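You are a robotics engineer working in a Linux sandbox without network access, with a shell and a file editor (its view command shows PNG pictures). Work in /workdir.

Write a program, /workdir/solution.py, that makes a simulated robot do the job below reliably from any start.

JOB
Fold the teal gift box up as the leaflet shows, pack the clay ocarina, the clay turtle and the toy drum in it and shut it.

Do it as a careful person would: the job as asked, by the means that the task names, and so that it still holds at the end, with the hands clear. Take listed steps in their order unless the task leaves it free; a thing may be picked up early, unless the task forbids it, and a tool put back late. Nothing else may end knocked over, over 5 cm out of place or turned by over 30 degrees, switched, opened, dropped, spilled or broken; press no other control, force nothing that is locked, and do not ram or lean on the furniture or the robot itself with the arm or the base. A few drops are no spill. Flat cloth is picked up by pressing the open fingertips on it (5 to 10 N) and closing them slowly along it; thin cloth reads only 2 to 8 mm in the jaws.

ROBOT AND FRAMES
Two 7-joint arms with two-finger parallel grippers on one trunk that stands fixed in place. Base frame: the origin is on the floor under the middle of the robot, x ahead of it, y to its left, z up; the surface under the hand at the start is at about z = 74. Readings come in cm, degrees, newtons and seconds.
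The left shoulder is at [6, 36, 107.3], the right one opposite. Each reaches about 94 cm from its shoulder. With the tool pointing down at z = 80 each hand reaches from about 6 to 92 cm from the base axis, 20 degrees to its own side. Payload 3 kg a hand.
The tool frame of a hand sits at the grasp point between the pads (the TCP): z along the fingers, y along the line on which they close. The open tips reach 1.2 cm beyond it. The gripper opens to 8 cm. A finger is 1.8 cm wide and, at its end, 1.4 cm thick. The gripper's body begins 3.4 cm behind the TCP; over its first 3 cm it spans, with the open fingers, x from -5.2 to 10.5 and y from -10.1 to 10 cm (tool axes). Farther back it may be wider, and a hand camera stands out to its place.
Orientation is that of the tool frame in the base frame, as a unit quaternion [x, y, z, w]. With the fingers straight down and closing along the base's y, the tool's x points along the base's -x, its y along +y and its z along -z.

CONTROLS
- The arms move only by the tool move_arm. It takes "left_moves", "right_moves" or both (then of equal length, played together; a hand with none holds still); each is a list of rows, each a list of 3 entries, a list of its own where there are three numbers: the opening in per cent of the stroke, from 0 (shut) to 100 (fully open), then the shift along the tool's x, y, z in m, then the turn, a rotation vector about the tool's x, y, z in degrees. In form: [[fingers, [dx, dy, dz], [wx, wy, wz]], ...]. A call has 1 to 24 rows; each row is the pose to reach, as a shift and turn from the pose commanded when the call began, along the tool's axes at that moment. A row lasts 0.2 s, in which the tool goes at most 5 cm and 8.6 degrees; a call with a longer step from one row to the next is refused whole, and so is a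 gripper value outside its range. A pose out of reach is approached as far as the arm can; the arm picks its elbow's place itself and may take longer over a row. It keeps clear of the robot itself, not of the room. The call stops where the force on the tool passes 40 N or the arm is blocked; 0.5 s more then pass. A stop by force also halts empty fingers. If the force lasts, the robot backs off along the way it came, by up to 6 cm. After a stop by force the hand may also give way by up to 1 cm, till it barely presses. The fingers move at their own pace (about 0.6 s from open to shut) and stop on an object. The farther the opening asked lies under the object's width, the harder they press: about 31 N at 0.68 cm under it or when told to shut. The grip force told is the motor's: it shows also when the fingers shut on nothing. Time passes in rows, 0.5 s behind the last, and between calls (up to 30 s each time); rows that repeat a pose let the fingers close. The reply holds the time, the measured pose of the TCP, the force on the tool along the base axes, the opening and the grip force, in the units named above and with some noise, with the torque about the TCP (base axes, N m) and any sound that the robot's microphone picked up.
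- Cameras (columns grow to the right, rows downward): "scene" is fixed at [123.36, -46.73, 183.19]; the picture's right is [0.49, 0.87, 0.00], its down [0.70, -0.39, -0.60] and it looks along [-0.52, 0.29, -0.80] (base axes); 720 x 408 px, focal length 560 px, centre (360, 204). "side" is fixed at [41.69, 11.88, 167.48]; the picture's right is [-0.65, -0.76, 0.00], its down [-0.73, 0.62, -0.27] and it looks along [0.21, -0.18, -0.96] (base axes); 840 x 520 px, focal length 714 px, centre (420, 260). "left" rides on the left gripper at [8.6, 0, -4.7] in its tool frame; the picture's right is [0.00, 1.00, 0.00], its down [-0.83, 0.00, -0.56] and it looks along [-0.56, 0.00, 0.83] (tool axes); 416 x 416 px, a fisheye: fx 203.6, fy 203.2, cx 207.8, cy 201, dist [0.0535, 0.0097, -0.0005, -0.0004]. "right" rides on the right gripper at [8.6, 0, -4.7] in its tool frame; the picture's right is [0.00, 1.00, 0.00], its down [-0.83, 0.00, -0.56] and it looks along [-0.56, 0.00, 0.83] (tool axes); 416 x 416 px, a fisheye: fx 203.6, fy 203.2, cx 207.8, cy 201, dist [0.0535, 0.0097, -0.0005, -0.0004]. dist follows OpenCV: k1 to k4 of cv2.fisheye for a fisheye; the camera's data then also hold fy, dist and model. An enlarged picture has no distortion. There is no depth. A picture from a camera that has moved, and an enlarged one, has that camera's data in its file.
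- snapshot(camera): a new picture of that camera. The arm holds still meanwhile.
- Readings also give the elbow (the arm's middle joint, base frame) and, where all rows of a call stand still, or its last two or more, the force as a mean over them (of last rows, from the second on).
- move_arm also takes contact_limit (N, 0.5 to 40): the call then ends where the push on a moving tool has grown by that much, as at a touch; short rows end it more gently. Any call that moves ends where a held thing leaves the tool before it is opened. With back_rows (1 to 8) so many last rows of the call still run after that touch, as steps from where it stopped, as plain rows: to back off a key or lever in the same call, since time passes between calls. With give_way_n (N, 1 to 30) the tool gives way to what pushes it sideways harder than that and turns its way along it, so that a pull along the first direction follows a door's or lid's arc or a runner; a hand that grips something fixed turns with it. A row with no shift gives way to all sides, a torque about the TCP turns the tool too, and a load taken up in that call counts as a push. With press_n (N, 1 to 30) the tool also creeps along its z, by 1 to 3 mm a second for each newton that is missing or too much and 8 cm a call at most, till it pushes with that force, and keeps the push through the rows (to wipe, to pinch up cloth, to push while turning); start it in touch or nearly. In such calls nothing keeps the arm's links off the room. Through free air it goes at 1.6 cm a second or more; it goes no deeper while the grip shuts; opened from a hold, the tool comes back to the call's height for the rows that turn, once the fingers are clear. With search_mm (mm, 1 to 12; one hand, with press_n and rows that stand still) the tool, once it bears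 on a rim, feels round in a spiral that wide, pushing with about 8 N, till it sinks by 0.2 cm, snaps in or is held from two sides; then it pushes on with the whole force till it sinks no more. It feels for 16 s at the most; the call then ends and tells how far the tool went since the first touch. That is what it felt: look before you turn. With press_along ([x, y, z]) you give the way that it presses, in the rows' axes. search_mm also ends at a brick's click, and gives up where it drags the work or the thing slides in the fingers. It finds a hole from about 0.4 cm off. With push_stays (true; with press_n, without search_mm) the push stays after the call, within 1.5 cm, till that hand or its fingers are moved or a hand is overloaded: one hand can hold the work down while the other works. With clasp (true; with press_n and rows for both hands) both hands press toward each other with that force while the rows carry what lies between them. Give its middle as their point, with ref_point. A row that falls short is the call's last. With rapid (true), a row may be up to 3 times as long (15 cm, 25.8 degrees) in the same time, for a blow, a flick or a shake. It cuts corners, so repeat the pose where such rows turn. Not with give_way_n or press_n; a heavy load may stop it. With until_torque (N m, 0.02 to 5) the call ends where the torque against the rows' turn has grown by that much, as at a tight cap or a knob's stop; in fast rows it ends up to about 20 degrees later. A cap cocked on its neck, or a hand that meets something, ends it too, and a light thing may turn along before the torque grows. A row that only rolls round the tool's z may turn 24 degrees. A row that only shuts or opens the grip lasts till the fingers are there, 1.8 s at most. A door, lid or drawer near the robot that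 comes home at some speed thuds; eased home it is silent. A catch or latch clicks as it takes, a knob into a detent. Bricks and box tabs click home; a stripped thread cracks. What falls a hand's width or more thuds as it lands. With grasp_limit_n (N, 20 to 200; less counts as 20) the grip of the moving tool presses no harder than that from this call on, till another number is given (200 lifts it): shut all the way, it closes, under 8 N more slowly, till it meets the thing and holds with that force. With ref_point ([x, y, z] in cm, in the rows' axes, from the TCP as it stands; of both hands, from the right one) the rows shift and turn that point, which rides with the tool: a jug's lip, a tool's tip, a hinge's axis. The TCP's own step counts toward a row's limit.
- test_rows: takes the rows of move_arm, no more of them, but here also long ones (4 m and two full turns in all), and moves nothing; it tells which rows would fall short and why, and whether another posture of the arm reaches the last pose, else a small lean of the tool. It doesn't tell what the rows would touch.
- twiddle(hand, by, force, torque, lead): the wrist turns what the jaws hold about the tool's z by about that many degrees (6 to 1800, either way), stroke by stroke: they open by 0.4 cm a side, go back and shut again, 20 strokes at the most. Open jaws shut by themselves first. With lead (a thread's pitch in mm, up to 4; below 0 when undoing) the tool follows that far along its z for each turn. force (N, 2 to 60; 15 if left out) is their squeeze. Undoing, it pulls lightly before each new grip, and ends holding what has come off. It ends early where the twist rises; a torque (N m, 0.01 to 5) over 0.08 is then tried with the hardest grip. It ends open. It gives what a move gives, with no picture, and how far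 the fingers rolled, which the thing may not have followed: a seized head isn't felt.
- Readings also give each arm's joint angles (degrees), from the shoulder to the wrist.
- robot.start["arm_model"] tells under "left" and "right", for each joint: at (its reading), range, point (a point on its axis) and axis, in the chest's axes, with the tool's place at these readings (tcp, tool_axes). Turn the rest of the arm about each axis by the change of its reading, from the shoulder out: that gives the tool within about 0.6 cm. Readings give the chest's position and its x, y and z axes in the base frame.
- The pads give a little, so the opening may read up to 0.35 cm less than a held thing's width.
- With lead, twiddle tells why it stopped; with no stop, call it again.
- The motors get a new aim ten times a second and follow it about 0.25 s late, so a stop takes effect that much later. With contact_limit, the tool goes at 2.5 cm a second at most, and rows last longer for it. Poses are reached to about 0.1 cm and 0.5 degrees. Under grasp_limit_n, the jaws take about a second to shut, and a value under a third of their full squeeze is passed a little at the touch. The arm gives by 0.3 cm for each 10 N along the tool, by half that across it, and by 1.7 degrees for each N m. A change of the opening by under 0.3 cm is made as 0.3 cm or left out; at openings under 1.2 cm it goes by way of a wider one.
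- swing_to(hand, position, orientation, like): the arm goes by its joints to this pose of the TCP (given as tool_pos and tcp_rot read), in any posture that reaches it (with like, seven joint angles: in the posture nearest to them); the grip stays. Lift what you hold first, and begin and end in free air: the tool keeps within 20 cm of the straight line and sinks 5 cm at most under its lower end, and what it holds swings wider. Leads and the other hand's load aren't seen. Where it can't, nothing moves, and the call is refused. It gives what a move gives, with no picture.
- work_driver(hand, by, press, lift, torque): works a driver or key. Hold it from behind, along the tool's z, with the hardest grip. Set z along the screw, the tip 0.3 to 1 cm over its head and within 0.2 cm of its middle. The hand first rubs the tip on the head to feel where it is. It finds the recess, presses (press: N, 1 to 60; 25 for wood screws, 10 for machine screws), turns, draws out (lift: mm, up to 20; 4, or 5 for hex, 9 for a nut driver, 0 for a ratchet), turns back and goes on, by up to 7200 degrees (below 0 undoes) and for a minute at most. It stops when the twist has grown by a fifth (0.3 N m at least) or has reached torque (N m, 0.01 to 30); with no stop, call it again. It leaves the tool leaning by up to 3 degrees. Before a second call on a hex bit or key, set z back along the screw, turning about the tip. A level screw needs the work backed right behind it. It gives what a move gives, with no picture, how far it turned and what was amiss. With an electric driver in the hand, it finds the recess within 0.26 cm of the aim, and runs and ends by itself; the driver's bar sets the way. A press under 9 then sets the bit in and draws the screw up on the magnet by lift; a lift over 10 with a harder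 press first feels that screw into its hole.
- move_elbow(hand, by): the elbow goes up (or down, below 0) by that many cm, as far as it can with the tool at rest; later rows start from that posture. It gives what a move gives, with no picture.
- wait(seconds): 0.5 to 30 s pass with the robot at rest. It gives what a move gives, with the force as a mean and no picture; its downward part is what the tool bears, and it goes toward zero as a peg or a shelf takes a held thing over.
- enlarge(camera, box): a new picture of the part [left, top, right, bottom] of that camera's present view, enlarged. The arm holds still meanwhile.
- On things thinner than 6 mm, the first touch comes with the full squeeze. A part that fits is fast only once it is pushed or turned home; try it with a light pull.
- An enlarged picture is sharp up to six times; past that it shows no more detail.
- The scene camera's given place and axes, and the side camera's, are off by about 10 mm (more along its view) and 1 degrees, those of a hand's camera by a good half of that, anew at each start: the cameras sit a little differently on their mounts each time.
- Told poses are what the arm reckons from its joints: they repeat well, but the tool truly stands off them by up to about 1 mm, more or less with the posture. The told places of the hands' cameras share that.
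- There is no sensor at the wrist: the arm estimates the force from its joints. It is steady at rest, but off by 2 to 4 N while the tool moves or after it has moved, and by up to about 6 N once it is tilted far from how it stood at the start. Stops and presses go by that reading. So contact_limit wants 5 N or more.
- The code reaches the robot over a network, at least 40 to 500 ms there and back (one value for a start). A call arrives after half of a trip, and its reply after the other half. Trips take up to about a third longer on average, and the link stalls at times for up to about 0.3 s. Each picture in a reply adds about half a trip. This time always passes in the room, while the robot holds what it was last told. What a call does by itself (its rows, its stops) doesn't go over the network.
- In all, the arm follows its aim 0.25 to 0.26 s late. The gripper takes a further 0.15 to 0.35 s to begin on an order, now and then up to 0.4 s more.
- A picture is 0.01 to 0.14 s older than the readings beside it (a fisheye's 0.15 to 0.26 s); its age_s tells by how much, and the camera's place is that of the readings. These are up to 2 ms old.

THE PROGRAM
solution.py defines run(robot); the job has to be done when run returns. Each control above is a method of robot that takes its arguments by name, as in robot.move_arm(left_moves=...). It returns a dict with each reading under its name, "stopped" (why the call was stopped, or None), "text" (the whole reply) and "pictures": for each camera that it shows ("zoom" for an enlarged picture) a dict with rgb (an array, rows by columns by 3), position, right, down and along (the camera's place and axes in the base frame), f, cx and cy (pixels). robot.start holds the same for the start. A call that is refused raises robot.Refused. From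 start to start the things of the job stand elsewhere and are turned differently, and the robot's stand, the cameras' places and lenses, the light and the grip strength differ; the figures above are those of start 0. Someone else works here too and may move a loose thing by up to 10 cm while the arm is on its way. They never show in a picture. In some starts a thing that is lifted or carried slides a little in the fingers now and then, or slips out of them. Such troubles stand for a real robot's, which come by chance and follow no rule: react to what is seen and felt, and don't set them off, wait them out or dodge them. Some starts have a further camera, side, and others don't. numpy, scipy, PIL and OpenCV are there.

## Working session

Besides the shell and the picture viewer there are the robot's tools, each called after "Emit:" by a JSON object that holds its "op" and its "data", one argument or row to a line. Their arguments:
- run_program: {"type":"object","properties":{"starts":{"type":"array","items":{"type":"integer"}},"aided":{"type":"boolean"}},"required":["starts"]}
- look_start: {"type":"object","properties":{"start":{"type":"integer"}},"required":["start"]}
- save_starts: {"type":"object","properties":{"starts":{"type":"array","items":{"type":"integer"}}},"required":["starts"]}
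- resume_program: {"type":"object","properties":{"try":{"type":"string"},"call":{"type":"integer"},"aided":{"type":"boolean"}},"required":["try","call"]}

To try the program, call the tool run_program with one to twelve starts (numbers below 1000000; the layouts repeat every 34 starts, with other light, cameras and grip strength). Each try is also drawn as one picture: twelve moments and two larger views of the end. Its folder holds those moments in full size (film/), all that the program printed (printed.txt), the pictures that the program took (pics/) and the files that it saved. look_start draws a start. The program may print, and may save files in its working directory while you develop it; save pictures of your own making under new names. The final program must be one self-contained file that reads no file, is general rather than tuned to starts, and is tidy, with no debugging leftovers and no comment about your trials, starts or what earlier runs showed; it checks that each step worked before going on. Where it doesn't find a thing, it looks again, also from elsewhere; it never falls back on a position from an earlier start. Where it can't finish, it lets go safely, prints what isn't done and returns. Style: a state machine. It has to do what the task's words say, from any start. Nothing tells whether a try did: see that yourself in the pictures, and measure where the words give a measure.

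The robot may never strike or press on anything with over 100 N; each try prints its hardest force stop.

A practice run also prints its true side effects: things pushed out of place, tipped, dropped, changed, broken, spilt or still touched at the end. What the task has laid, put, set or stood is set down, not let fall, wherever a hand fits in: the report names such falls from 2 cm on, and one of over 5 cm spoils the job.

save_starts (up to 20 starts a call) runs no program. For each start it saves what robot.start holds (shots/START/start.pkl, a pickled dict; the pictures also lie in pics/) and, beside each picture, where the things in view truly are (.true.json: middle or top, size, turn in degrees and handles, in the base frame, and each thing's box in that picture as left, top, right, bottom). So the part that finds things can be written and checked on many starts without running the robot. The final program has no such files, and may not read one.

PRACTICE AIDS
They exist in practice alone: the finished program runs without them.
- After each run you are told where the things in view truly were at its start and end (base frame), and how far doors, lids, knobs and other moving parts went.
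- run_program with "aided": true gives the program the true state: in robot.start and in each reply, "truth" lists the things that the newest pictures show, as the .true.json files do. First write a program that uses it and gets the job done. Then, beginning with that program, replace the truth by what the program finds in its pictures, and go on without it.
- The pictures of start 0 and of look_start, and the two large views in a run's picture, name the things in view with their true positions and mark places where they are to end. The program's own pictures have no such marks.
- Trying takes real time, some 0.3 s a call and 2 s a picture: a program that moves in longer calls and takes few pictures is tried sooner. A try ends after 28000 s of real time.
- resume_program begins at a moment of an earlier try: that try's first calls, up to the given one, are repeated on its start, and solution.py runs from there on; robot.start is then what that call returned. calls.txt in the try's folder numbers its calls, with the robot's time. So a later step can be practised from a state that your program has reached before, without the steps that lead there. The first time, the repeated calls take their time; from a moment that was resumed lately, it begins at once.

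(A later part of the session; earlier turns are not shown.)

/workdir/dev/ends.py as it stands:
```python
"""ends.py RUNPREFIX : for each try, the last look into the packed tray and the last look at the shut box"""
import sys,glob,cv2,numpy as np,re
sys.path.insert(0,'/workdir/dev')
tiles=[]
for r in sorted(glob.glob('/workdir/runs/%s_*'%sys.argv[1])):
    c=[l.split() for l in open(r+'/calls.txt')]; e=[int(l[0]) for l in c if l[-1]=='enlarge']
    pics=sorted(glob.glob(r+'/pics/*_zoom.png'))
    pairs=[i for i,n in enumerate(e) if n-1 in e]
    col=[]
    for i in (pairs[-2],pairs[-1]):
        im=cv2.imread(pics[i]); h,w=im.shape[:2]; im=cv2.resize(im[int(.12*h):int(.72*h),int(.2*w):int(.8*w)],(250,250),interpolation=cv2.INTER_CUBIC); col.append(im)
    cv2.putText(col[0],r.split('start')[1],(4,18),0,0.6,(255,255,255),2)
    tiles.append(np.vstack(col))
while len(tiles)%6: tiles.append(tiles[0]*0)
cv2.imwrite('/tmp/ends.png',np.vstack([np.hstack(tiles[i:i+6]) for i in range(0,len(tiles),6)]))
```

View /tmp/ends.png

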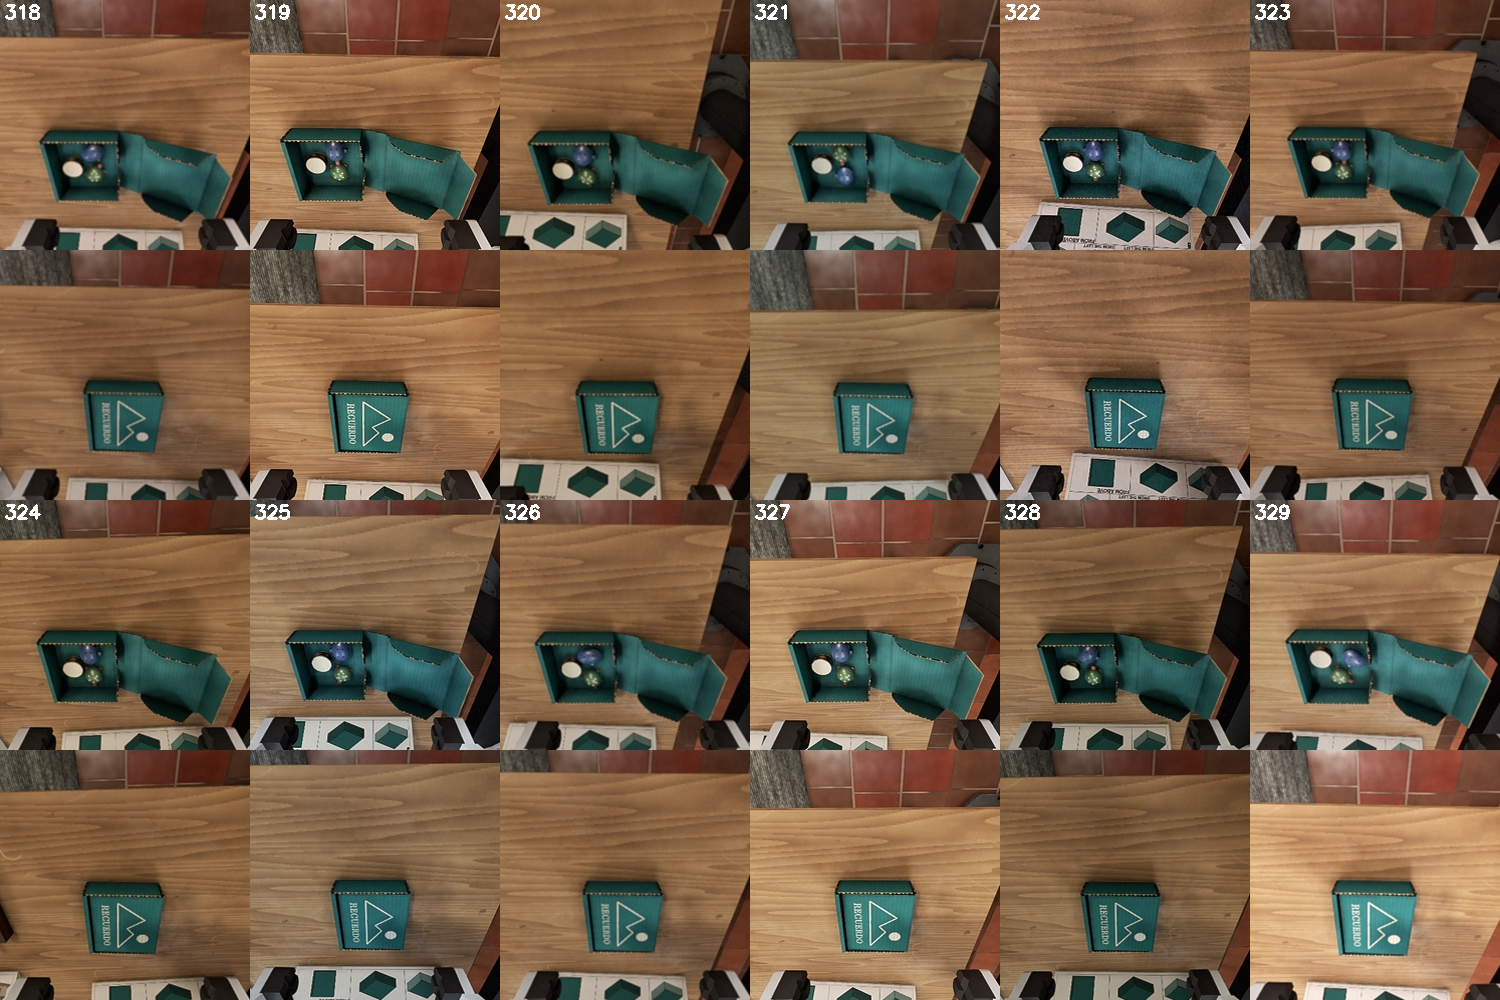

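Emit:
{"op": "run_program", "data": {
  "starts": [308,309,310,311,312,313,314,315,316,317],
  "aided": false
}}

```text
start 308: the program ran to its end; ended at 776 s after 377 calls; force stops 0; side effects: none; picture: runs/155_start308/film.png
truly, at the start (base frame, cm): teal gift box middle [59.5, -3.9, 74.1], turned 91.0 degrees; clay ocarina middle [64.4, 14.5, 75.1], turned -19.0 degrees; teal gift box inside top [59.3, -3.9, 74.3], turned 91.0 degrees; clay turtle middle [65.9, 21.5, 75.1], turned 170.0 degrees; toy drum middle [43.8, 14.4, 75.1], turned 152.0 degrees; leaflet middle [59.8, 38.0, 87.3], turned 5.0 degrees; teal gift box left front ear middle [69.5, -13.9, 74.1], turned to -0.0 degrees (shut 90.0, open 0.0); teal gift box left side middle [59.7, -14.1, 74.1], turned to -0.0 degrees (shut 90.0, open 0.0); teal gift box front wall middle [69.2, -3.7, 74.1], turned to -0.0 degrees (shut 90.0, open 0.0); teal gift box wall top middle [72.1, -3.6, 74.1], turned to -0.0 degrees (shut 90.0, open 0.0); teal gift box inner wall middle [74.9, -3.5, 74.1], turned to 0.0 degrees (shut 90.0, open 0.0); teal gift box left back ear middle [50.0, -14.4, 74.1], turned to 0.0 degrees (shut 90.0, open 0.0); teal gift box back wall middle [49.7, -4.2, 74.1], turned to -0.0 degrees (shut 90.0, open 0.0); teal gift box right front ear middle [68.9, 6.5, 74.1], turned to -0.0 degrees (shut 90.0, open 0.0); flute pipe middle [90.8, -4.0, 79.5], turned 0.0 degrees; teal gift box right side middle [59.2, 6.3, 74.1], turned to -0.0 degrees (shut 90.0, open 0.0)
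truly, at the end (base frame, cm): teal gift box middle [59.0, -3.0, 74.1], turned 89.0 degrees; clay ocarina middle [57.3, -6.5, 75.4], turned -42.0 degrees; teal gift box inside top [58.8, -3.0, 74.3], turned 89.0 degrees; clay turtle middle [57.4, 0.3, 75.4], turned 111.0 degrees; toy drum middle [62.1, -3.7, 75.4], turned -84.0 degrees; teal gift box right lid wing middle [58.7, 4.2, 77.1], turned to 90.7 degrees (shut 90.0, open 0.0); teal gift box left lid wing middle [58.4, -10.2, 77.1], turned to 91.0 degrees (shut 90.0, open 0.0); teal gift box right side middle [59.1, 4.6, 76.7], turned to 89.6 degrees (shut 90.0, open 0.0); teal gift box left side middle [58.9, -10.6, 76.7], turned to 90.6 degrees (shut 90.0, open 0.0); teal gift box lid middle [58.3, -3.0, 79.0], turned to 94.2 degrees (shut 90.0, open 0.0); teal gift box right back ear middle [52.2, 1.9, 76.7], turned to 89.7 degrees (shut 90.0, open 0.0); teal gift box wall top middle [65.8, -3.1, 79.3], turned to 82.1 degrees (shut 90.0, open 0.0); teal gift box left back ear middle [52.1, -7.7, 76.7], turned to 89.5 degrees (shut 90.0, open 0.0); teal gift box right front ear middle [65.9, 1.6, 76.7], turned to 89.6 degrees (shut 90.0, open 0.0); teal gift box left front ear middle [65.7, -7.8, 76.7], turned to 89.6 degrees (shut 90.0, open 0.0); teal gift box back wall middle [51.7, -2.9, 76.7], turned to 87.6 degrees (shut 90.0, open 0.0)
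truly, parts that move: teal gift box left front ear turns from 90 (shut) to 0 (open) degrees: -0 at the start, -47.8 to 163.9 on the way, 89.6 at the end; teal gift box left side turns from 90 (shut) to 0 (open) degrees: -0 at the start, -3.5 to 152.6 on the way, 90.6 at the end; teal gift box front wall turns from 90 (shut) to 0 (open) degrees: -0 at the start, -0 to 90.5 on the way, 89.5 at the end; teal gift box wall top turns from 90 (shut) to 0 (open) degrees: -0 at the start, -0 to 98.1 on the way, 82.1 at the end; teal gift box inner wall turns from 90 (shut) to 0 (open) degrees: 0 at the start, -3.3 to 106.6 on the way, 97 at the end; teal gift box left back ear turns from 90 (shut) to 0 (open) degrees: 0 at the start, -47.7 to 163.6 on the way, 89.5 at the end; teal gift box back wall turns from 90 (shut) to 0 (open) degrees: -0 at the start, -0.1 to 90.5 on the way, 87.6 at the end; teal gift box right front ear turns from 90 (shut) to 0 (open) degrees: -0 at the start, -46.4 to 163.2 on the way, 89.6 at the end
The box is folded, packed and shut.

start 309: the program ran to its end; ended at 859 s after 371 calls; force stops 0; side effects: none; picture: runs/155_start309/film.png
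truly, at the start (base frame, cm): teal gift box middle [55.8, 0.8, 74.1], turned 71.0 degrees; clay ocarina middle [68.6, 21.2, 75.1], turned -109.0 degrees; teal gift box inside top [55.6, 0.8, 74.3], turned 71.0 degrees; clay turtle middle [55.6, 24.5, 75.1], turned -91.0 degrees; toy drum middle [45.1, 23.7, 75.1], turned -163.0 degrees; leaflet middle [52.6, 39.6, 87.3], turned 1.0 degrees; teal gift box left front ear middle [61.7, -12.0, 74.1], turned to -0.0 degrees (shut 90.0, open 0.0); teal gift box right lid wing middle [40.5, 15.6, 74.1], turned to 0.0 degrees (shut 90.0, open 0.0); teal gift box right back ear middle [49.9, 13.5, 74.1], turned to 0.0 degrees (shut 90.0, open 0.0); teal gift box inner wall middle [70.4, -4.2, 74.1], turned to -0.0 degrees (shut 90.0, open 0.0); teal gift box wall top middle [67.7, -3.3, 74.1], turned to -0.0 degrees (shut 90.0, open 0.0); teal gift box front wall middle [65.0, -2.4, 74.1], turned to -0.0 degrees (shut 90.0, open 0.0); teal gift box left side middle [52.5, -8.9, 74.1], turned to -0.0 degrees (shut 90.0, open 0.0); teal gift box right side middle [59.1, 10.4, 74.1], turned to -0.0 degrees (shut 90.0, open 0.0); teal gift box lid middle [37.9, 6.9, 74.1], turned to 0.0 degrees (shut 90.0, open 0.0); flute pipe middle [90.8, -4.0, 79.5], turned 0.0 degrees
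truly, at the end (base frame, cm): teal gift box middle [62.3, 3.2, 74.1], turned 88.0 degrees; clay ocarina middle [60.6, 0.1, 75.4], turned -96.0 degrees; teal gift box inside top [62.2, 3.2, 74.3], turned 88.0 degrees; clay turtle middle [60.9, 6.2, 75.4], turned -95.0 degrees; toy drum middle [65.4, 2.9, 75.4], turned 133.0 degrees; teal gift box left lid wing middle [61.7, -3.9, 77.1], turned to 92.3 degrees (shut 90.0, open 0.0); teal gift box right lid wing middle [62.1, 10.3, 77.1], turned to 92.3 degrees (shut 90.0, open 0.0); teal gift box left side middle [62.1, -4.4, 76.7], turned to 91.5 degrees (shut 90.0, open 0.0); teal gift box right side middle [62.6, 10.8, 76.7], turned to 91.2 degrees (shut 90.0, open 0.0); teal gift box lid middle [61.6, 3.2, 79.0], turned to 94.5 degrees (shut 90.0, open 0.0); teal gift box wall top middle [69.2, 3.0, 79.3], turned to 82.4 degrees (shut 90.0, open 0.0); teal gift box left back ear middle [55.4, -1.3, 76.6], turned to 89.5 degrees (shut 90.0, open 0.0); teal gift box right back ear middle [55.6, 8.1, 76.6], turned to 89.5 degrees (shut 90.0, open 0.0); teal gift box left front ear middle [69.0, -1.7, 76.6], turned to 89.6 degrees (shut 90.0, open 0.0); teal gift box right front ear middle [69.3, 7.6, 76.6], turned to 89.6 degrees (shut 90.0, open 0.0); leaflet middle [52.6, 39.6, 87.3], turned 1.0 degrees
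truly, parts that move: teal gift box left front ear turns from 90 (shut) to 0 (open) degrees: -0 at the start, -50.8 to 163.3 on the way, 89.6 at the end; teal gift box right lid wing turns from 90 (shut) to 0 (open) degrees: 0 at the start, 0 to 171.6 on the way, 92.3 at the end; teal gift box right back ear turns from 90 (shut) to 0 (open) degrees: 0 at the start, -46.7 to 163.3 on the way, 89.5 at the end; teal gift box inner wall turns from 90 (shut) to 0 (open) degrees: -0 at the start, -3.8 to 108.5 on the way, 96.7 at the end; teal gift box wall top turns from 90 (shut) to 0 (open) degrees: -0 at the start, -0 to 97.7 on the way, 82.4 at the end; teal gift box front wall turns from 90 (shut) to 0 (open) degrees: -0 at the start, -0 to 90.3 on the way, 89.5 at the end; teal gift box left side turns from 90 (shut) to 0 (open) degrees: -0 at the start, -6.8 to 153.5 on the way, 91.5 at the end; teal gift box right side turns from 90 (shut) to 0 (open) degrees: -0 at the start, -0 to 152.4 on the way, 91.2 at the end
The box is folded, packed and shut.

start 310: the program ran to its end; ended at 962 s after 424 calls; force stops 2, the hardest at 40 N; side effects: none; picture: runs/155_start310/film.png
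truly, at the start (base frame, cm): teal gift box middle [68.2, -17.6, 74.1], turned 110.0 degrees; clay ocarina middle [81.9, 5.6, 75.1], turned 27.0 degrees; teal gift box inside top [68.0, -17.7, 74.3], turned 110.0 degrees; clay turtle middle [66.3, 3.2, 75.1], turned 109.0 degrees; toy drum middle [51.9, 2.4, 75.1], turned 13.0 degrees; leaflet middle [63.7, 20.2, 87.3], turned -1.0 degrees; teal gift box lid middle [50.3, -24.0, 74.1], turned to 0.0 degrees (shut 90.0, open 0.0); teal gift box back wall middle [59.0, -20.9, 74.1], turned to -0.0 degrees (shut 90.0, open 0.0); teal gift box left lid wing middle [53.1, -32.7, 74.1], turned to 0.0 degrees (shut 90.0, open 0.0); teal gift box left back ear middle [62.5, -30.5, 74.1], turned to 0.0 degrees (shut 90.0, open 0.0); teal gift box right lid wing middle [47.0, -15.5, 74.1], turned to 0.0 degrees (shut 90.0, open 0.0); teal gift box right back ear middle [55.6, -11.3, 74.1], turned to 0.0 degrees (shut 90.0, open 0.0); teal gift box lid flap middle [42.1, -26.9, 74.1], turned to 0.0 degrees (shut 90.0, open 0.0); teal gift box left side middle [71.6, -27.3, 74.1], turned to -0.0 degrees (shut 90.0, open 0.0); teal gift box right side middle [64.8, -8.0, 74.1], turned to -0.0 degrees (shut 90.0, open 0.0); teal gift box front wall middle [77.3, -14.4, 74.1], turned to -0.0 degrees (shut 90.0, open 0.0)
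truly, at the end (base frame, cm): teal gift box middle [57.0, -7.5, 74.1], turned 89.0 degrees; clay ocarina middle [55.4, -10.0, 75.4], turned 70.0 degrees; teal gift box inside top [56.8, -7.5, 74.3], turned 89.0 degrees; clay turtle middle [55.3, -4.0, 75.4], turned 104.0 degrees; toy drum middle [60.3, -7.5, 75.4], turned 158.0 degrees; leaflet middle [63.7, 20.2, 87.3], turned -1.0 degrees; teal gift box right lid wing middle [56.6, -0.4, 77.1], turned to 92.0 degrees (shut 90.0, open 0.0); teal gift box left lid wing middle [56.5, -14.6, 77.1], turned to 92.4 degrees (shut 90.0, open 0.0); teal gift box right side middle [57.1, 0.2, 76.7], turned to 89.6 degrees (shut 90.0, open 0.0); teal gift box left side middle [56.9, -15.1, 76.7], turned to 90.2 degrees (shut 90.0, open 0.0); teal gift box lid middle [56.3, -7.5, 79.0], turned to 94.1 degrees (shut 90.0, open 0.0); teal gift box right back ear middle [50.2, -2.6, 76.7], turned to 89.5 degrees (shut 90.0, open 0.0); teal gift box left back ear middle [50.1, -12.2, 76.7], turned to 89.5 degrees (shut 90.0, open 0.0); teal gift box wall top middle [63.8, -7.6, 79.3], turned to 87.0 degrees (shut 90.0, open 0.0); teal gift box right front ear middle [63.9, -2.8, 76.7], turned to 89.6 degrees (shut 90.0, open 0.0); teal gift box left front ear middle [63.8, -12.3, 76.7], turned to 89.6 degrees (shut 90.0, open 0.0)
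truly, parts that move: teal gift box lid turns from 90 (shut) to 0 (open) degrees: 0 at the start, -1.2 to 94.1 on the way, 94.1 at the end; teal gift box back wall turns from 90 (shut) to 0 (open) degrees: -0 at the start, -0.4 to 90.5 on the way, 86.5 at the end; teal gift box left lid wing turns from 90 (shut) to 0 (open) degrees: 0 at the start, 0 to 171.3 on the way, 92.4 at the end; teal gift box left back ear turns from 90 (shut) to 0 (open) degrees: 0 at the start, -46.4 to 164.6 on the way, 89.5 at the end; teal gift box right lid wing turns from 90 (shut) to 0 (open) degrees: 0 at the start, 0 to 171.3 on the way, 92 at the end; teal gift box right back ear turns from 90 (shut) to 0 (open) degrees: 0 at the start, -47.7 to 164.2 on the way, 89.5 at the end; teal gift box lid flap turns from 90 (shut) to 0 (open) degrees: 0 at the start, 0 to 105 on the way, 85.6 at the end; teal gift box left side turns from 90 (shut) to 0 (open) degrees: -0 at the start, -0 to 152.2 on the way, 90.2 at the end
Trouble with wings: stopped in row 3 (right hand): the force on the tool passed its limit at 40 N (the readings are from after the stop); the commanded pose is now the measured one
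The box is folded, packed and shut.

start 311: the program ran to its end; ended at 845 s after 397 calls; force stops 0; side effects: none; picture: runs/155_start311/film.png
truly, at the start (base frame, cm): teal gift box middle [57.1, -8.1, 74.1], turned 101.0 degrees; clay ocarina middle [66.0, 7.6, 75.1], turned -22.0 degrees; teal gift box inside top [56.9, -8.1, 74.3], turned 101.0 degrees; clay turtle middle [41.1, 6.7, 75.1], turned 118.0 degrees; toy drum middle [49.4, 7.4, 75.1], turned -159.0 degrees; leaflet middle [53.9, 23.8, 87.3], turned -4.0 degrees; teal gift box left side middle [59.0, -18.1, 74.1], turned to -0.0 degrees (shut 90.0, open 0.0); teal gift box left front ear middle [68.6, -16.2, 74.1], turned to -0.0 degrees (shut 90.0, open 0.0); teal gift box front wall middle [66.6, -6.2, 74.1], turned to -0.0 degrees (shut 90.0, open 0.0); teal gift box left back ear middle [49.6, -20.0, 74.1], turned to 0.0 degrees (shut 90.0, open 0.0); teal gift box wall top middle [69.4, -5.6, 74.1], turned to -0.0 degrees (shut 90.0, open 0.0); teal gift box inner wall middle [72.2, -5.1, 74.1], turned to -0.0 degrees (shut 90.0, open 0.0); teal gift box back wall middle [47.5, -10.0, 74.1], turned to -0.0 degrees (shut 90.0, open 0.0); teal gift box right side middle [55.1, 1.9, 74.1], turned to -0.0 degrees (shut 90.0, open 0.0); teal gift box right back ear middle [45.6, 0.0, 74.1], turned to 0.0 degrees (shut 90.0, open 0.0); flute pipe middle [90.8, -19.0, 79.5], turned 0.0 degrees
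truly, at the end (base frame, cm): teal gift box middle [56.9, -7.3, 74.1], turned 90.0 degrees; clay ocarina middle [55.5, -10.4, 75.4], turned 136.0 degrees; teal gift box inside top [56.8, -7.3, 74.3], turned 90.0 degrees; clay turtle middle [55.5, -4.1, 75.4], turned 79.0 degrees; toy drum middle [60.1, -8.0, 75.4], turned 140.0 degrees; leaflet middle [53.9, 23.8, 87.3], turned -4.0 degrees; teal gift box right lid wing middle [56.5, -0.2, 77.0], turned to 91.5 degrees (shut 90.0, open 0.0); teal gift box left lid wing middle [56.4, -14.5, 77.0], turned to 90.9 degrees (shut 90.0, open 0.0); teal gift box right side middle [56.9, 0.3, 76.7], turned to 90.4 degrees (shut 90.0, open 0.0); teal gift box left side middle [56.9, -14.9, 76.7], turned to 90.6 degrees (shut 90.0, open 0.0); teal gift box lid middle [56.2, -7.3, 78.9], turned to 95.0 degrees (shut 90.0, open 0.0); teal gift box right back ear middle [50.1, -2.5, 76.7], turned to 89.5 degrees (shut 90.0, open 0.0); teal gift box wall top middle [63.8, -7.3, 79.3], turned to 85.1 degrees (shut 90.0, open 0.0); teal gift box left back ear middle [50.1, -12.1, 76.7], turned to 89.5 degrees (shut 90.0, open 0.0); teal gift box right front ear middle [63.8, -2.6, 76.7], turned to 89.6 degrees (shut 90.0, open 0.0); teal gift box left front ear middle [63.8, -12.0, 76.7], turned to 89.6 degrees (shut 90.0, open 0.0)
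truly, parts that move: teal gift box left side turns from 90 (shut) to 0 (open) degrees: -0 at the start, -0 to 151.6 on the way, 90.6 at the end; teal gift box left front ear turns from 90 (shut) to 0 (open) degrees: -0 at the start, -44 to 160.6 on the way, 89.6 at the end; teal gift box front wall turns from 90 (shut) to 0 (open) degrees: -0 at the start, -0 to 90.3 on the way, 89.5 at the end; teal gift box left back ear turns from 90 (shut) to 0 (open) degrees: 0 at the start, -44 to 164.4 on the way, 89.5 at the end; teal gift box wall top turns from 90 (shut) to 0 (open) degrees: -0 at the start, -0 to 97.5 on the way, 85.1 at the end; teal gift box inner wall turns from 90 (shut) to 0 (open) degrees: -0 at the start, -4.2 to 110.5 on the way, 94.1 at the end; teal gift box back wall turns from 90 (shut) to 0 (open) degrees: -0 at the start, -0.5 to 90.5 on the way, 86.6 at the end; teal gift box right side turns from 90 (shut) to 0 (open) degrees: -0 at the start, -0 to 150.8 on the way, 90.4 at the end
The box is folded, packed and shut.

start 312: the program ran to its end; ended at 786 s after 374 calls; force stops 0; side effects: none; picture: runs/155_start312/film.png
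truly, at the start (base frame, cm): teal gift box middle [51.8, -1.6, 74.1], turned -114.0 degrees; clay ocarina middle [69.7, 21.8, 75.1], turned -45.0 degrees; teal gift box inside top [52.0, -1.7, 74.3], turned -114.0 degrees; clay turtle middle [70.3, 11.7, 75.1], turned -14.0 degrees; toy drum middle [61.8, 17.7, 75.1], turned 70.0 degrees; leaflet middle [58.5, 37.2, 87.3], turned 2.0 degrees; teal gift box right lid wing middle [65.6, -17.8, 74.1], turned to 0.0 degrees (shut 90.0, open 0.0); teal gift box lid middle [69.1, -9.4, 74.1], turned to 0.0 degrees (shut 90.0, open 0.0); teal gift box right back ear middle [56.4, -14.9, 74.1], turned to 0.0 degrees (shut 90.0, open 0.0); teal gift box back wall middle [60.7, -5.6, 74.1], turned to -0.0 degrees (shut 90.0, open 0.0); teal gift box lid flap middle [77.0, -13.0, 74.1], turned to 0.0 degrees (shut 90.0, open 0.0); teal gift box left lid wing middle [73.1, -1.2, 74.1], turned to 0.0 degrees (shut 90.0, open 0.0); teal gift box right side middle [47.6, -10.9, 74.1], turned to -0.0 degrees (shut 90.0, open 0.0); teal gift box left back ear middle [64.8, 3.7, 74.1], turned to 0.0 degrees (shut 90.0, open 0.0); teal gift box left side middle [56.0, 7.7, 74.1], turned to -0.0 degrees (shut 90.0, open 0.0); teal gift box right front ear middle [38.7, -6.9, 74.1], turned to -0.0 degrees (shut 90.0, open 0.0)
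truly, at the end (base frame, cm): teal gift box middle [56.7, -4.8, 74.1], turned 89.0 degrees; clay ocarina middle [55.2, -1.7, 75.4], turned 106.0 degrees; teal gift box inside top [56.5, -4.8, 74.3], turned 89.0 degrees; clay turtle middle [55.5, -6.7, 75.4], turned 66.0 degrees; toy drum middle [59.9, -4.2, 75.4], turned 169.0 degrees; teal gift box right lid wing middle [56.3, 2.4, 77.0], turned to 89.8 degrees (shut 90.0, open 0.0); teal gift box left lid wing middle [56.1, -12.0, 77.0], turned to 90.3 degrees (shut 90.0, open 0.0); teal gift box right side middle [56.8, 2.9, 76.7], turned to 89.8 degrees (shut 90.0, open 0.0); teal gift box left side middle [56.5, -12.4, 76.7], turned to 91.5 degrees (shut 90.0, open 0.0); teal gift box lid middle [56.0, -4.8, 79.0], turned to 94.7 degrees (shut 90.0, open 0.0); teal gift box right back ear middle [49.9, 0.1, 76.7], turned to 89.5 degrees (shut 90.0, open 0.0); teal gift box wall top middle [63.5, -4.9, 79.3], turned to 86.9 degrees (shut 90.0, open 0.0); teal gift box left back ear middle [49.7, -9.4, 76.6], turned to 89.5 degrees (shut 90.0, open 0.0); teal gift box right front ear middle [63.6, -0.2, 76.7], turned to 89.6 degrees (shut 90.0, open 0.0); teal gift box left front ear middle [63.4, -9.6, 76.6], turned to 89.6 degrees (shut 90.0, open 0.0); teal gift box back wall middle [49.4, -4.7, 76.7], turned to 87.7 degrees (shut 90.0, open 0.0)
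truly, parts that move: teal gift box right lid wing turns from 90 (shut) to 0 (open) degrees: 0 at the start, 0 to 170.6 on the way, 89.8 at the end; teal gift box lid turns from 90 (shut) to 0 (open) degrees: 0 at the start, -0.7 to 94.7 on the way, 94.7 at the end; teal gift box right back ear turns from 90 (shut) to 0 (open) degrees: 0 at the start, -50.5 to 163 on the way, 89.5 at the end; teal gift box back wall turns from 90 (shut) to 0 (open) degrees: -0 at the start, -0.1 to 90.5 on the way, 87.7 at the end; teal gift box lid flap turns from 90 (shut) to 0 (open) degrees: 0 at the start, 0 to 109.8 on the way, 85 at the end; teal gift box left lid wing turns from 90 (shut) to 0 (open) degrees: 0 at the start, 0 to 171.1 on the way, 90.3 at the end; teal gift box right side turns from 90 (shut) to 0 (open) degrees: -0 at the start, -8.4 to 153.4 on the way, 89.8 at the end; teal gift box left back ear turns from 90 (shut) to 0 (open) degrees: 0 at the start, -50.3 to 163.2 on the way, 89.5 at the end
The box is folded, packed and shut.

start 313: the program ran to its end; ended at 813 s after 362 calls; force stops 0; side effects: none; picture: runs/155_start313/film.png
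truly, at the start (base frame, cm): teal gift box middle [64.8, -2.4, 74.1], turned 94.0 degrees; clay ocarina middle [75.9, 15.2, 75.1], turned -32.0 degrees; teal gift box inside top [64.6, -2.4, 74.3], turned 94.0 degrees; clay turtle middle [62.1, 17.4, 75.1], turned 91.0 degrees; toy drum middle [46.2, 12.8, 75.1], turned 102.0 degrees; teal gift box left back ear middle [55.8, -13.2, 74.1], turned to 0.0 degrees (shut 90.0, open 0.0); teal gift box left side middle [65.5, -12.6, 74.1], turned to -0.0 degrees (shut 90.0, open 0.0); teal gift box left lid wing middle [46.2, -12.8, 74.1], turned to 0.0 degrees (shut 90.0, open 0.0); teal gift box back wall middle [55.0, -3.0, 74.1], turned to -0.0 degrees (shut 90.0, open 0.0); teal gift box left front ear middle [75.2, -11.9, 74.1], turned to -0.0 degrees (shut 90.0, open 0.0); leaflet middle [61.4, 37.6, 87.3], turned 0.0 degrees; teal gift box lid middle [45.9, -3.7, 74.1], turned to 0.0 degrees (shut 90.0, open 0.0); teal gift box front wall middle [74.5, -1.7, 74.1], turned to -0.0 degrees (shut 90.0, open 0.0); teal gift box right lid wing middle [44.9, 5.4, 74.1], turned to 0.0 degrees (shut 90.0, open 0.0); teal gift box wall top middle [77.3, -1.5, 74.1], turned to -0.0 degrees (shut 90.0, open 0.0); teal gift box lid flap middle [37.2, -4.3, 74.1], turned to 0.0 degrees (shut 90.0, open 0.0)
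truly, at the end (base frame, cm): teal gift box middle [61.5, -0.7, 74.1], turned 88.0 degrees; clay ocarina middle [59.8, -4.0, 75.4], turned -89.0 degrees; teal gift box inside top [61.3, -0.7, 74.3], turned 88.0 degrees; clay turtle middle [60.0, 2.7, 75.4], turned 85.0 degrees; toy drum middle [64.3, -1.0, 75.4], turned -162.0 degrees; teal gift box left lid wing middle [60.8, -7.8, 77.2], turned to 91.7 degrees (shut 90.0, open 0.0); teal gift box right lid wing middle [61.3, 6.4, 77.2], turned to 91.9 degrees (shut 90.0, open 0.0); teal gift box left side middle [61.3, -8.3, 76.7], turned to 90.7 degrees (shut 90.0, open 0.0); teal gift box right side middle [61.7, 7.0, 76.7], turned to 89.5 degrees (shut 90.0, open 0.0); teal gift box lid middle [60.8, -0.7, 79.1], turned to 93.6 degrees (shut 90.0, open 0.0); teal gift box right back ear middle [54.8, 4.3, 76.7], turned to 89.7 degrees (shut 90.0, open 0.0); teal gift box left back ear middle [54.5, -5.3, 76.7], turned to 89.5 degrees (shut 90.0, open 0.0); teal gift box wall top middle [68.4, -0.9, 79.3], turned to 82.6 degrees (shut 90.0, open 0.0); teal gift box right front ear middle [68.5, 3.8, 76.7], turned to 89.6 degrees (shut 90.0, open 0.0); teal gift box left front ear middle [68.2, -5.6, 76.7], turned to 89.6 degrees (shut 90.0, open 0.0); leaflet middle [61.4, 37.6, 87.3], turned 0.0 degrees
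truly, parts that move: teal gift box left back ear turns from 90 (shut) to 0 (open) degrees: 0 at the start, -47.1 to 162.3 on the way, 89.5 at the end; teal gift box left side turns from 90 (shut) to 0 (open) degrees: -0 at the start, -5.5 to 152.4 on the way, 90.7 at the end; teal gift box left lid wing turns from 90 (shut) to 0 (open) degrees: 0 at the start, 0 to 171.4 on the way, 91.7 at the end; teal gift box back wall turns from 90 (shut) to 0 (open) degrees: -0 at the start, -0.2 to 90.5 on the way, 86.5 at the end; teal gift box left front ear turns from 90 (shut) to 0 (open) degrees: -0 at the start, -47.2 to 163.3 on the way, 89.6 at the end; teal gift box lid turns from 90 (shut) to 0 (open) degrees: 0 at the start, -0.6 to 93.6 on the way, 93.6 at the end; teal gift box front wall turns from 90 (shut) to 0 (open) degrees: -0 at the start, -0 to 90.2 on the way, 89.5 at the end; teal gift box right lid wing turns from 90 (shut) to 0 (open) degrees: 0 at the start, 0 to 172 on the way, 91.9 at the end
The box is folded, packed and shut.

start 314: the program ran to its end; ended at 822 s after 381 calls; force stops 0; side effects: none; picture: runs/155_start314/film.png
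truly, at the start (base frame, cm): teal gift box middle [62.2, -10.6, 74.1], turned 80.0 degrees; clay ocarina middle [73.4, 9.6, 75.1], turned -92.0 degrees; teal gift box inside top [62.0, -10.5, 74.3], turned 80.0 degrees; clay turtle middle [58.0, 13.9, 75.1], turned -79.0 degrees; toy drum middle [44.3, 12.0, 75.1], turned 73.0 degrees; leaflet middle [66.1, 29.1, 87.3], turned 2.0 degrees; teal gift box left back ear middle [50.9, -19.0, 74.1], turned to 0.0 degrees (shut 90.0, open 0.0); teal gift box back wall middle [52.6, -8.9, 74.1], turned to -0.0 degrees (shut 90.0, open 0.0); teal gift box left side middle [60.5, -20.6, 74.1], turned to -0.0 degrees (shut 90.0, open 0.0); teal gift box left lid wing middle [41.7, -16.3, 74.1], turned to 0.0 degrees (shut 90.0, open 0.0); teal gift box lid middle [43.5, -7.4, 74.1], turned to 0.0 degrees (shut 90.0, open 0.0); teal gift box left front ear middle [70.1, -22.3, 74.1], turned to -0.0 degrees (shut 90.0, open 0.0); teal gift box right back ear middle [54.4, 1.1, 74.1], turned to 0.0 degrees (shut 90.0, open 0.0); teal gift box front wall middle [71.8, -12.2, 74.1], turned to -0.0 degrees (shut 90.0, open 0.0); teal gift box right side middle [63.9, -0.5, 74.1], turned to -0.0 degrees (shut 90.0, open 0.0); teal gift box right lid wing middle [44.8, 1.7, 74.1], turned to 0.0 degrees (shut 90.0, open 0.0)
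truly, at the end (base frame, cm): teal gift box middle [59.4, -3.2, 74.1], turned 88.0 degrees; clay ocarina middle [58.1, -6.5, 75.4], turned -98.0 degrees; teal gift box inside top [59.3, -3.2, 74.3], turned 88.0 degrees; clay turtle middle [58.1, 0.1, 75.4], turned 88.0 degrees; toy drum middle [63.0, -2.8, 75.4], turned 140.0 degrees; teal gift box right lid wing middle [59.2, 4.0, 77.0], turned to 91.2 degrees (shut 90.0, open 0.0); teal gift box right side middle [59.7, 4.4, 76.7], turned to 91.0 degrees (shut 90.0, open 0.0); teal gift box left lid wing middle [58.7, -10.4, 77.0], turned to 91.5 degrees (shut 90.0, open 0.0); teal gift box left side middle [59.2, -10.8, 76.7], turned to 91.3 degrees (shut 90.0, open 0.0); leaflet middle [66.1, 29.1, 87.3], turned 2.0 degrees; teal gift box lid middle [58.7, -3.2, 78.9], turned to 95.1 degrees (shut 90.0, open 0.0); teal gift box right back ear middle [52.8, 1.7, 76.7], turned to 89.5 degrees (shut 90.0, open 0.0); teal gift box wall top middle [66.3, -3.4, 79.3], turned to 87.8 degrees (shut 90.0, open 0.0); teal gift box left back ear middle [52.5, -7.7, 76.6], turned to 89.5 degrees (shut 90.0, open 0.0); teal gift box right front ear middle [66.4, 1.2, 76.7], turned to 89.6 degrees (shut 90.0, open 0.0); teal gift box left front ear middle [66.1, -8.1, 76.6], turned to 89.6 degrees (shut 90.0, open 0.0)
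truly, parts that move: teal gift box left back ear turns from 90 (shut) to 0 (open) degrees: 0 at the start, -50.5 to 167.6 on the way, 89.5 at the end; teal gift box back wall turns from 90 (shut) to 0 (open) degrees: -0 at the start, -0.5 to 90.5 on the way, 87.7 at the end; teal gift box left side turns from 90 (shut) to 0 (open) degrees: -0 at the start, -0 to 153.3 on the way, 91.3 at the end; teal gift box left lid wing turns from 90 (shut) to 0 (open) degrees: 0 at the start, 0 to 171.5 on the way, 91.5 at the end; teal gift box lid turns from 90 (shut) to 0 (open) degrees: 0 at the start, -0.7 to 95.1 on the way, 95.1 at the end; teal gift box left front ear turns from 90 (shut) to 0 (open) degrees: -0 at the start, -50.5 to 163.7 on the way, 89.6 at the end; teal gift box right back ear turns from 90 (shut) to 0 (open) degrees: 0 at the start, -46 to 165.5 on the way, 89.5 at the end; teal gift box front wall turns from 90 (shut) to 0 (open) degrees: -0 at the start, -0 to 90.5 on the way, 89.4 at the end
The box is folded, packed and shut.

start 315: the program ran to its end; ended at 779 s after 376 calls; force stops 0; side effects: none; picture: runs/155_start315/film.png
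truly, at the start (base frame, cm): teal gift box middle [51.4, -10.8, 74.1], turned 108.0 degrees; clay ocarina middle [72.5, 4.1, 75.1], turned 40.0 degrees; teal gift box inside top [51.2, -10.9, 74.3], turned 108.0 degrees; clay turtle middle [52.6, 6.5, 75.1], turned -141.0 degrees; toy drum middle [40.8, 9.4, 75.1], turned -163.0 degrees; leaflet middle [47.4, 25.2, 87.3], turned 1.0 degrees; teal gift box left side middle [54.6, -20.5, 74.1], turned to -0.0 degrees (shut 90.0, open 0.0); teal gift box left front ear middle [63.8, -17.4, 74.1], turned to -0.0 degrees (shut 90.0, open 0.0); teal gift box left back ear middle [45.4, -23.5, 74.1], turned to 0.0 degrees (shut 90.0, open 0.0); teal gift box right front ear middle [57.4, 1.9, 74.1], turned to -0.0 degrees (shut 90.0, open 0.0); teal gift box front wall middle [60.6, -7.8, 74.1], turned to -0.0 degrees (shut 90.0, open 0.0); teal gift box wall top middle [63.4, -6.9, 74.1], turned to -0.0 degrees (shut 90.0, open 0.0); teal gift box right side middle [48.2, -1.1, 74.1], turned to -0.0 degrees (shut 90.0, open 0.0); teal gift box back wall middle [42.1, -13.9, 74.1], turned to -0.0 degrees (shut 90.0, open 0.0); teal gift box left lid wing middle [36.0, -25.5, 74.1], turned to 0.0 degrees (shut 90.0, open 0.0); teal gift box inner wall middle [66.1, -6.0, 74.1], turned to -0.0 degrees (shut 90.0, open 0.0)
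truly, at the end (base frame, cm): teal gift box middle [57.4, -6.4, 74.1], turned 89.0 degrees; clay ocarina middle [55.7, -9.6, 75.4], turned 90.0 degrees; teal gift box inside top [57.2, -6.4, 74.3], turned 89.0 degrees; clay turtle middle [55.6, -3.7, 75.4], turned -106.0 degrees; toy drum middle [60.2, -7.0, 75.4], turned -108.0 degrees; teal gift box right lid wing middle [57.0, 0.8, 77.1], turned to 90.7 degrees (shut 90.0, open 0.0); teal gift box left lid wing middle [56.8, -13.5, 77.1], turned to 90.9 degrees (shut 90.0, open 0.0); teal gift box right side middle [57.5, 1.2, 76.7], turned to 91.0 degrees (shut 90.0, open 0.0); teal gift box left side middle [57.3, -14.0, 76.7], turned to 90.6 degrees (shut 90.0, open 0.0); leaflet middle [47.4, 25.2, 87.3], turned 1.0 degrees; teal gift box lid middle [56.7, -6.4, 79.1], turned to 93.8 degrees (shut 90.0, open 0.0); teal gift box right back ear middle [50.6, -1.5, 76.6], turned to 89.5 degrees (shut 90.0, open 0.0); teal gift box wall top middle [64.2, -6.5, 79.3], turned to 84.6 degrees (shut 90.0, open 0.0); teal gift box left back ear middle [50.5, -11.0, 76.7], turned to 89.5 degrees (shut 90.0, open 0.0); teal gift box left front ear middle [64.1, -11.2, 76.7], turned to 89.6 degrees (shut 90.0, open 0.0); teal gift box right front ear middle [64.3, -1.8, 76.6], turned to 89.6 degrees (shut 90.0, open 0.0)
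truly, parts that move: teal gift box left side turns from 90 (shut) to 0 (open) degrees: -0 at the start, -0 to 152.2 on the way, 90.6 at the end; teal gift box left front ear turns from 90 (shut) to 0 (open) degrees: -0 at the start, -46.4 to 161.4 on the way, 89.6 at the end; teal gift box left back ear turns from 90 (shut) to 0 (open) degrees: 0 at the start, -46.3 to 165.1 on the way, 89.5 at the end; teal gift box right front ear turns from 90 (shut) to 0 (open) degrees: -0 at the start, -45.1 to 161.6 on the way, 89.6 at the end; teal gift box front wall turns from 90 (shut) to 0 (open) degrees: -0 at the start, -0 to 90.5 on the way, 89.5 at the end; teal gift box wall top turns from 90 (shut) to 0 (open) degrees: -0 at the start, -0 to 98.3 on the way, 84.6 at the end; teal gift box right side turns from 90 (shut) to 0 (open) degrees: -0 at the start, -0 to 151.8 on the way, 91 at the end; teal gift box back wall turns from 90 (shut) to 0 (open) degrees: -0 at the start, -0.5 to 90.5 on the way, 86.5 at the end
The box is folded, packed and shut.

start 316: the program ran to its end; ended at 897 s after 399 calls; force stops 0; side effects: none; picture: runs/155_start316/film.png
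truly, at the start (base frame, cm): teal gift box middle [70.1, -15.7, 74.1], turned 73.0 degrees; clay ocarina middle [77.9, 4.3, 75.1], turned 116.0 degrees; teal gift box inside top [69.9, -15.7, 74.3], turned 73.0 degrees; clay turtle middle [65.3, 6.4, 75.1], turned 52.0 degrees; toy drum middle [57.5, 5.8, 75.1], turned -80.0 degrees; leaflet middle [59.5, 23.5, 87.3], turned -2.0 degrees; teal gift box left lid wing middle [49.0, -18.7, 74.1], turned to 0.0 degrees (shut 90.0, open 0.0); teal gift box left back ear middle [57.8, -22.6, 74.1], turned to 0.0 degrees (shut 90.0, open 0.0); teal gift box lid middle [52.0, -10.1, 74.1], turned to 0.0 degrees (shut 90.0, open 0.0); teal gift box back wall middle [60.8, -12.8, 74.1], turned to -0.0 degrees (shut 90.0, open 0.0); teal gift box lid flap middle [43.7, -7.5, 74.1], turned to 0.0 degrees (shut 90.0, open 0.0); teal gift box left side middle [67.0, -25.5, 74.1], turned to -0.0 degrees (shut 90.0, open 0.0); teal gift box right lid wing middle [54.4, -1.3, 74.1], turned to 0.0 degrees (shut 90.0, open 0.0); teal gift box right back ear middle [63.9, -3.1, 74.1], turned to 0.0 degrees (shut 90.0, open 0.0); teal gift box right side middle [73.1, -6.0, 74.1], turned to -0.0 degrees (shut 90.0, open 0.0); teal gift box left front ear middle [76.3, -28.4, 74.1], turned to -0.0 degrees (shut 90.0, open 0.0)
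truly, at the end (base frame, cm): teal gift box middle [57.9, -5.2, 74.1], turned 89.0 degrees; clay ocarina middle [56.2, -8.5, 75.4], turned 87.0 degrees; teal gift box inside top [57.7, -5.2, 74.3], turned 89.0 degrees; clay turtle middle [56.2, -2.8, 75.4], turned -83.0 degrees; toy drum middle [60.8, -5.7, 75.4], turned 9.0 degrees; leaflet middle [59.5, 23.5, 87.3], turned -2.0 degrees; teal gift box right lid wing middle [57.5, 2.0, 77.0], turned to 90.9 degrees (shut 90.0, open 0.0); teal gift box left lid wing middle [57.3, -12.3, 77.0], turned to 91.9 degrees (shut 90.0, open 0.0); teal gift box right side middle [58.0, 2.4, 76.7], turned to 90.7 degrees (shut 90.0, open 0.0); teal gift box left side middle [57.8, -12.8, 76.7], turned to 90.2 degrees (shut 90.0, open 0.0); teal gift box lid middle [57.2, -5.2, 78.9], turned to 95.1 degrees (shut 90.0, open 0.0); teal gift box right back ear middle [51.1, -0.3, 76.7], turned to 89.5 degrees (shut 90.0, open 0.0); teal gift box wall top middle [64.8, -5.3, 79.3], turned to 81.0 degrees (shut 90.0, open 0.0); teal gift box left back ear middle [51.0, -9.9, 76.7], turned to 89.5 degrees (shut 90.0, open 0.0); teal gift box left front ear middle [64.7, -10.0, 76.7], turned to 89.6 degrees (shut 90.0, open 0.0); teal gift box right front ear middle [64.8, -0.6, 76.7], turned to 89.6 degrees (shut 90.0, open 0.0)
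truly, parts that move: teal gift box left lid wing turns from 90 (shut) to 0 (open) degrees: 0 at the start, 0 to 172 on the way, 91.9 at the end; teal gift box left back ear turns from 90 (shut) to 0 (open) degrees: 0 at the start, -42.8 to 165 on the way, 89.5 at the end; teal gift box lid turns from 90 (shut) to 0 (open) degrees: 0 at the start, -0.6 to 95.1 on the way, 95.1 at the end; teal gift box back wall turns from 90 (shut) to 0 (open) degrees: -0 at the start, -0.7 to 90.5 on the way, 87.7 at the end; teal gift box lid flap turns from 90 (shut) to 0 (open) degrees: 0 at the start, 0 to 109.1 on the way, 84.6 at the end; teal gift box left side turns from 90 (shut) to 0 (open) degrees: -0 at the start, -0 to 151.2 on the way, 90.2 at the end; teal gift box right lid wing turns from 90 (shut) to 0 (open) degrees: 0 at the start, 0 to 171 on the way, 90.9 at the end; teal gift box right back ear turns from 90 (shut) to 0 (open) degrees: 0 at the start, -47.5 to 163.3 on the way, 89.5 at the end
The box is folded, packed and shut.

start 317: the program ran to its end; ended at 876 s after 375 calls; force stops 0; side effects: none; picture: runs/155_start317/film.png
truly, at the start (base frame, cm): teal gift box middle [63.3, -2.7, 74.1], turned 84.0 degrees; clay ocarina middle [84.6, 8.5, 75.1], turned 11.0 degrees; teal gift box inside top [63.1, -2.7, 74.3], turned 84.0 degrees; clay turtle middle [70.1, 14.5, 75.1], turned 0.0 degrees; toy drum middle [48.6, 15.7, 75.1], turned -156.0 degrees; teal gift box left side middle [62.3, -12.9, 74.1], turned to -0.0 degrees (shut 90.0, open 0.0); teal gift box left front ear middle [72.0, -13.8, 74.1], turned to -0.0 degrees (shut 90.0, open 0.0); teal gift box left back ear middle [52.7, -11.9, 74.1], turned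 to 0.0 degrees (shut 90.0, open 0.0); teal gift box front wall middle [73.0, -3.7, 74.1], turned to -0.0 degrees (shut 90.0, open 0.0); teal gift box wall top middle [75.9, -4.0, 74.1], turned to -0.0 degrees (shut 90.0, open 0.0); teal gift box back wall middle [53.6, -1.8, 74.1], turned to -0.0 degrees (shut 90.0, open 0.0); teal gift box inner wall middle [78.7, -4.3, 74.1], turned to -0.0 degrees (shut 90.0, open 0.0); teal gift box left lid wing middle [43.3, -9.9, 74.1], turned to 0.0 degrees (shut 90.0, open 0.0); leaflet middle [72.9, 32.4, 87.3], turned 7.0 degrees; teal gift box right side middle [64.3, 7.4, 74.1], turned to -0.0 degrees (shut 90.0, open 0.0); teal gift box lid middle [44.5, -0.8, 74.1], turned to 0.0 degrees (shut 90.0, open 0.0)
truly, at the end (base frame, cm): teal gift box middle [61.8, 2.2, 74.1], turned 88.0 degrees; clay ocarina middle [59.8, -0.8, 75.4], turned 78.0 degrees; teal gift box inside top [61.6, 2.2, 74.3], turned 88.0 degrees; clay turtle middle [60.0, 4.9, 75.4], turned -138.0 degrees; toy drum middle [64.9, 1.6, 75.4], turned -55.0 degrees; teal gift box left lid wing middle [61.0, -4.9, 77.0], turned to 91.6 degrees (shut 90.0, open 0.0); teal gift box right lid wing middle [61.6, 9.4, 77.0], turned to 92.4 degrees (shut 90.0, open 0.0); teal gift box left side middle [61.5, -5.4, 76.7], turned to 91.0 degrees (shut 90.0, open 0.0); teal gift box right side middle [62.1, 9.9, 76.7], turned to 89.9 degrees (shut 90.0, open 0.0); leaflet middle [72.9, 32.4, 87.3], turned 7.0 degrees; teal gift box lid middle [61.1, 2.3, 78.9], turned to 95.1 degrees (shut 90.0, open 0.0); teal gift box right back ear middle [55.2, 7.3, 76.7], turned to 89.5 degrees (shut 90.0, open 0.0); teal gift box wall top middle [68.7, 1.9, 79.3],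 turned to 90.2 degrees (shut 90.0, open 0.0); teal gift box left back ear middle [54.8, -2.2, 76.6], turned to 89.5 degrees (shut 90.0, open 0.0); teal gift box left front ear middle [68.4, -2.7, 76.6], turned to 89.6 degrees (shut 90.0, open 0.0); teal gift box right front ear middle [68.8, 6.7, 76.7], turned to 89.6 degrees (shut 90.0, open 0.0)
truly, parts that move: teal gift box left side turns from 90 (shut) to 0 (open) degrees: -0 at the start, -0 to 152.1 on the way, 91 at the end; teal gift box left front ear turns from 90 (shut) to 0 (open) degrees: -0 at the start, -46.1 to 159.4 on the way, 89.6 at the end; teal gift box left back ear turns from 90 (shut) to 0 (open) degrees: 0 at the start, -46 to 162.9 on the way, 89.5 at the end; teal gift box front wall turns from 90 (shut) to 0 (open) degrees: -0 at the start, -0 to 90.1 on the way, 89.4 at the end; teal gift box wall top turns from 90 (shut) to 0 (open) degrees: -0 at the start, -0 to 97.6 on the way, 90.2 at the end; teal gift box back wall turns from 90 (shut) to 0 (open) degrees: -0 at the start, -0.5 to 90.5 on the way, 87.7 at the end; teal gift box inner wall turns from 90 (shut) to 0 (open) degrees: -0 at the start, -4.6 to 110.2 on the way, 89 at the end; teal gift box left lid wing turns from 90 (shut) to 0 (open) degrees: 0 at the start, 0 to 170.9 on the way, 91.6 at the end
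The box is folded, packed and shut.
```

```bash
cd /workdir; cat dev/ends.py | tail -6; python3 dev/ends.py 155; cmp solution.py dev/final_v7.py && echo same; cat runs/15[345]_start*/printed.txt | cut -c1-75 | sort | uniq -c
```

```text
    for i in (pairs[-2],pairs[-1]):
        im=cv2.imread(pics[i]); h,w=im.shape[:2]; im=cv2.resize(im[int(.12*h):int(.72*h),int(.2*w):int(.8*w)],(250,250),interpolation=cv2.INTER_CUBIC); col.append(im)
    cv2.putText(col[0],r.split('start')[1],(4,18),0,0.6,(255,255,255),2)
    tiles.append(np.vstack(col))
while len(tiles)%6: tiles.append(tiles[0]*0)
cv2.imwrite('/tmp/ends.png',np.vstack([np.hstack(tiles[i:i+6]) for i in range(0,len(tiles),6)]))
same
     34 The box is folded, packed and shut.
      1 Trouble with back wall: stopped in row 3 (right hand): the force on the too
      1 Trouble with inner wall: the left hand slipped off the ears
      1 Trouble with pack: stopped in row 1 (right hand): the force on the tool pas
      2 Trouble with pack: the clay ocarina is not where it was seen
      2 Trouble with pack: the clay ocarina was missed
      1 Trouble with pack: the clay turtle has slipped out
      1 Trouble with pack: the clay turtle was missed
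      2 Trouble with pack: the fingers met something beside the clay turtle
      1 Trouble with pack: the toy drum has slipped out
      3 Trouble with pack: the toy drum is not where it was seen
      1 Trouble with pack: the toy drum was missed
      1 Trouble with wings: stopped in row 3 (right hand): the force on the tool pa
      1 Trouble with wings: stopped in row 4 (right hand): the force on the tool pa
```

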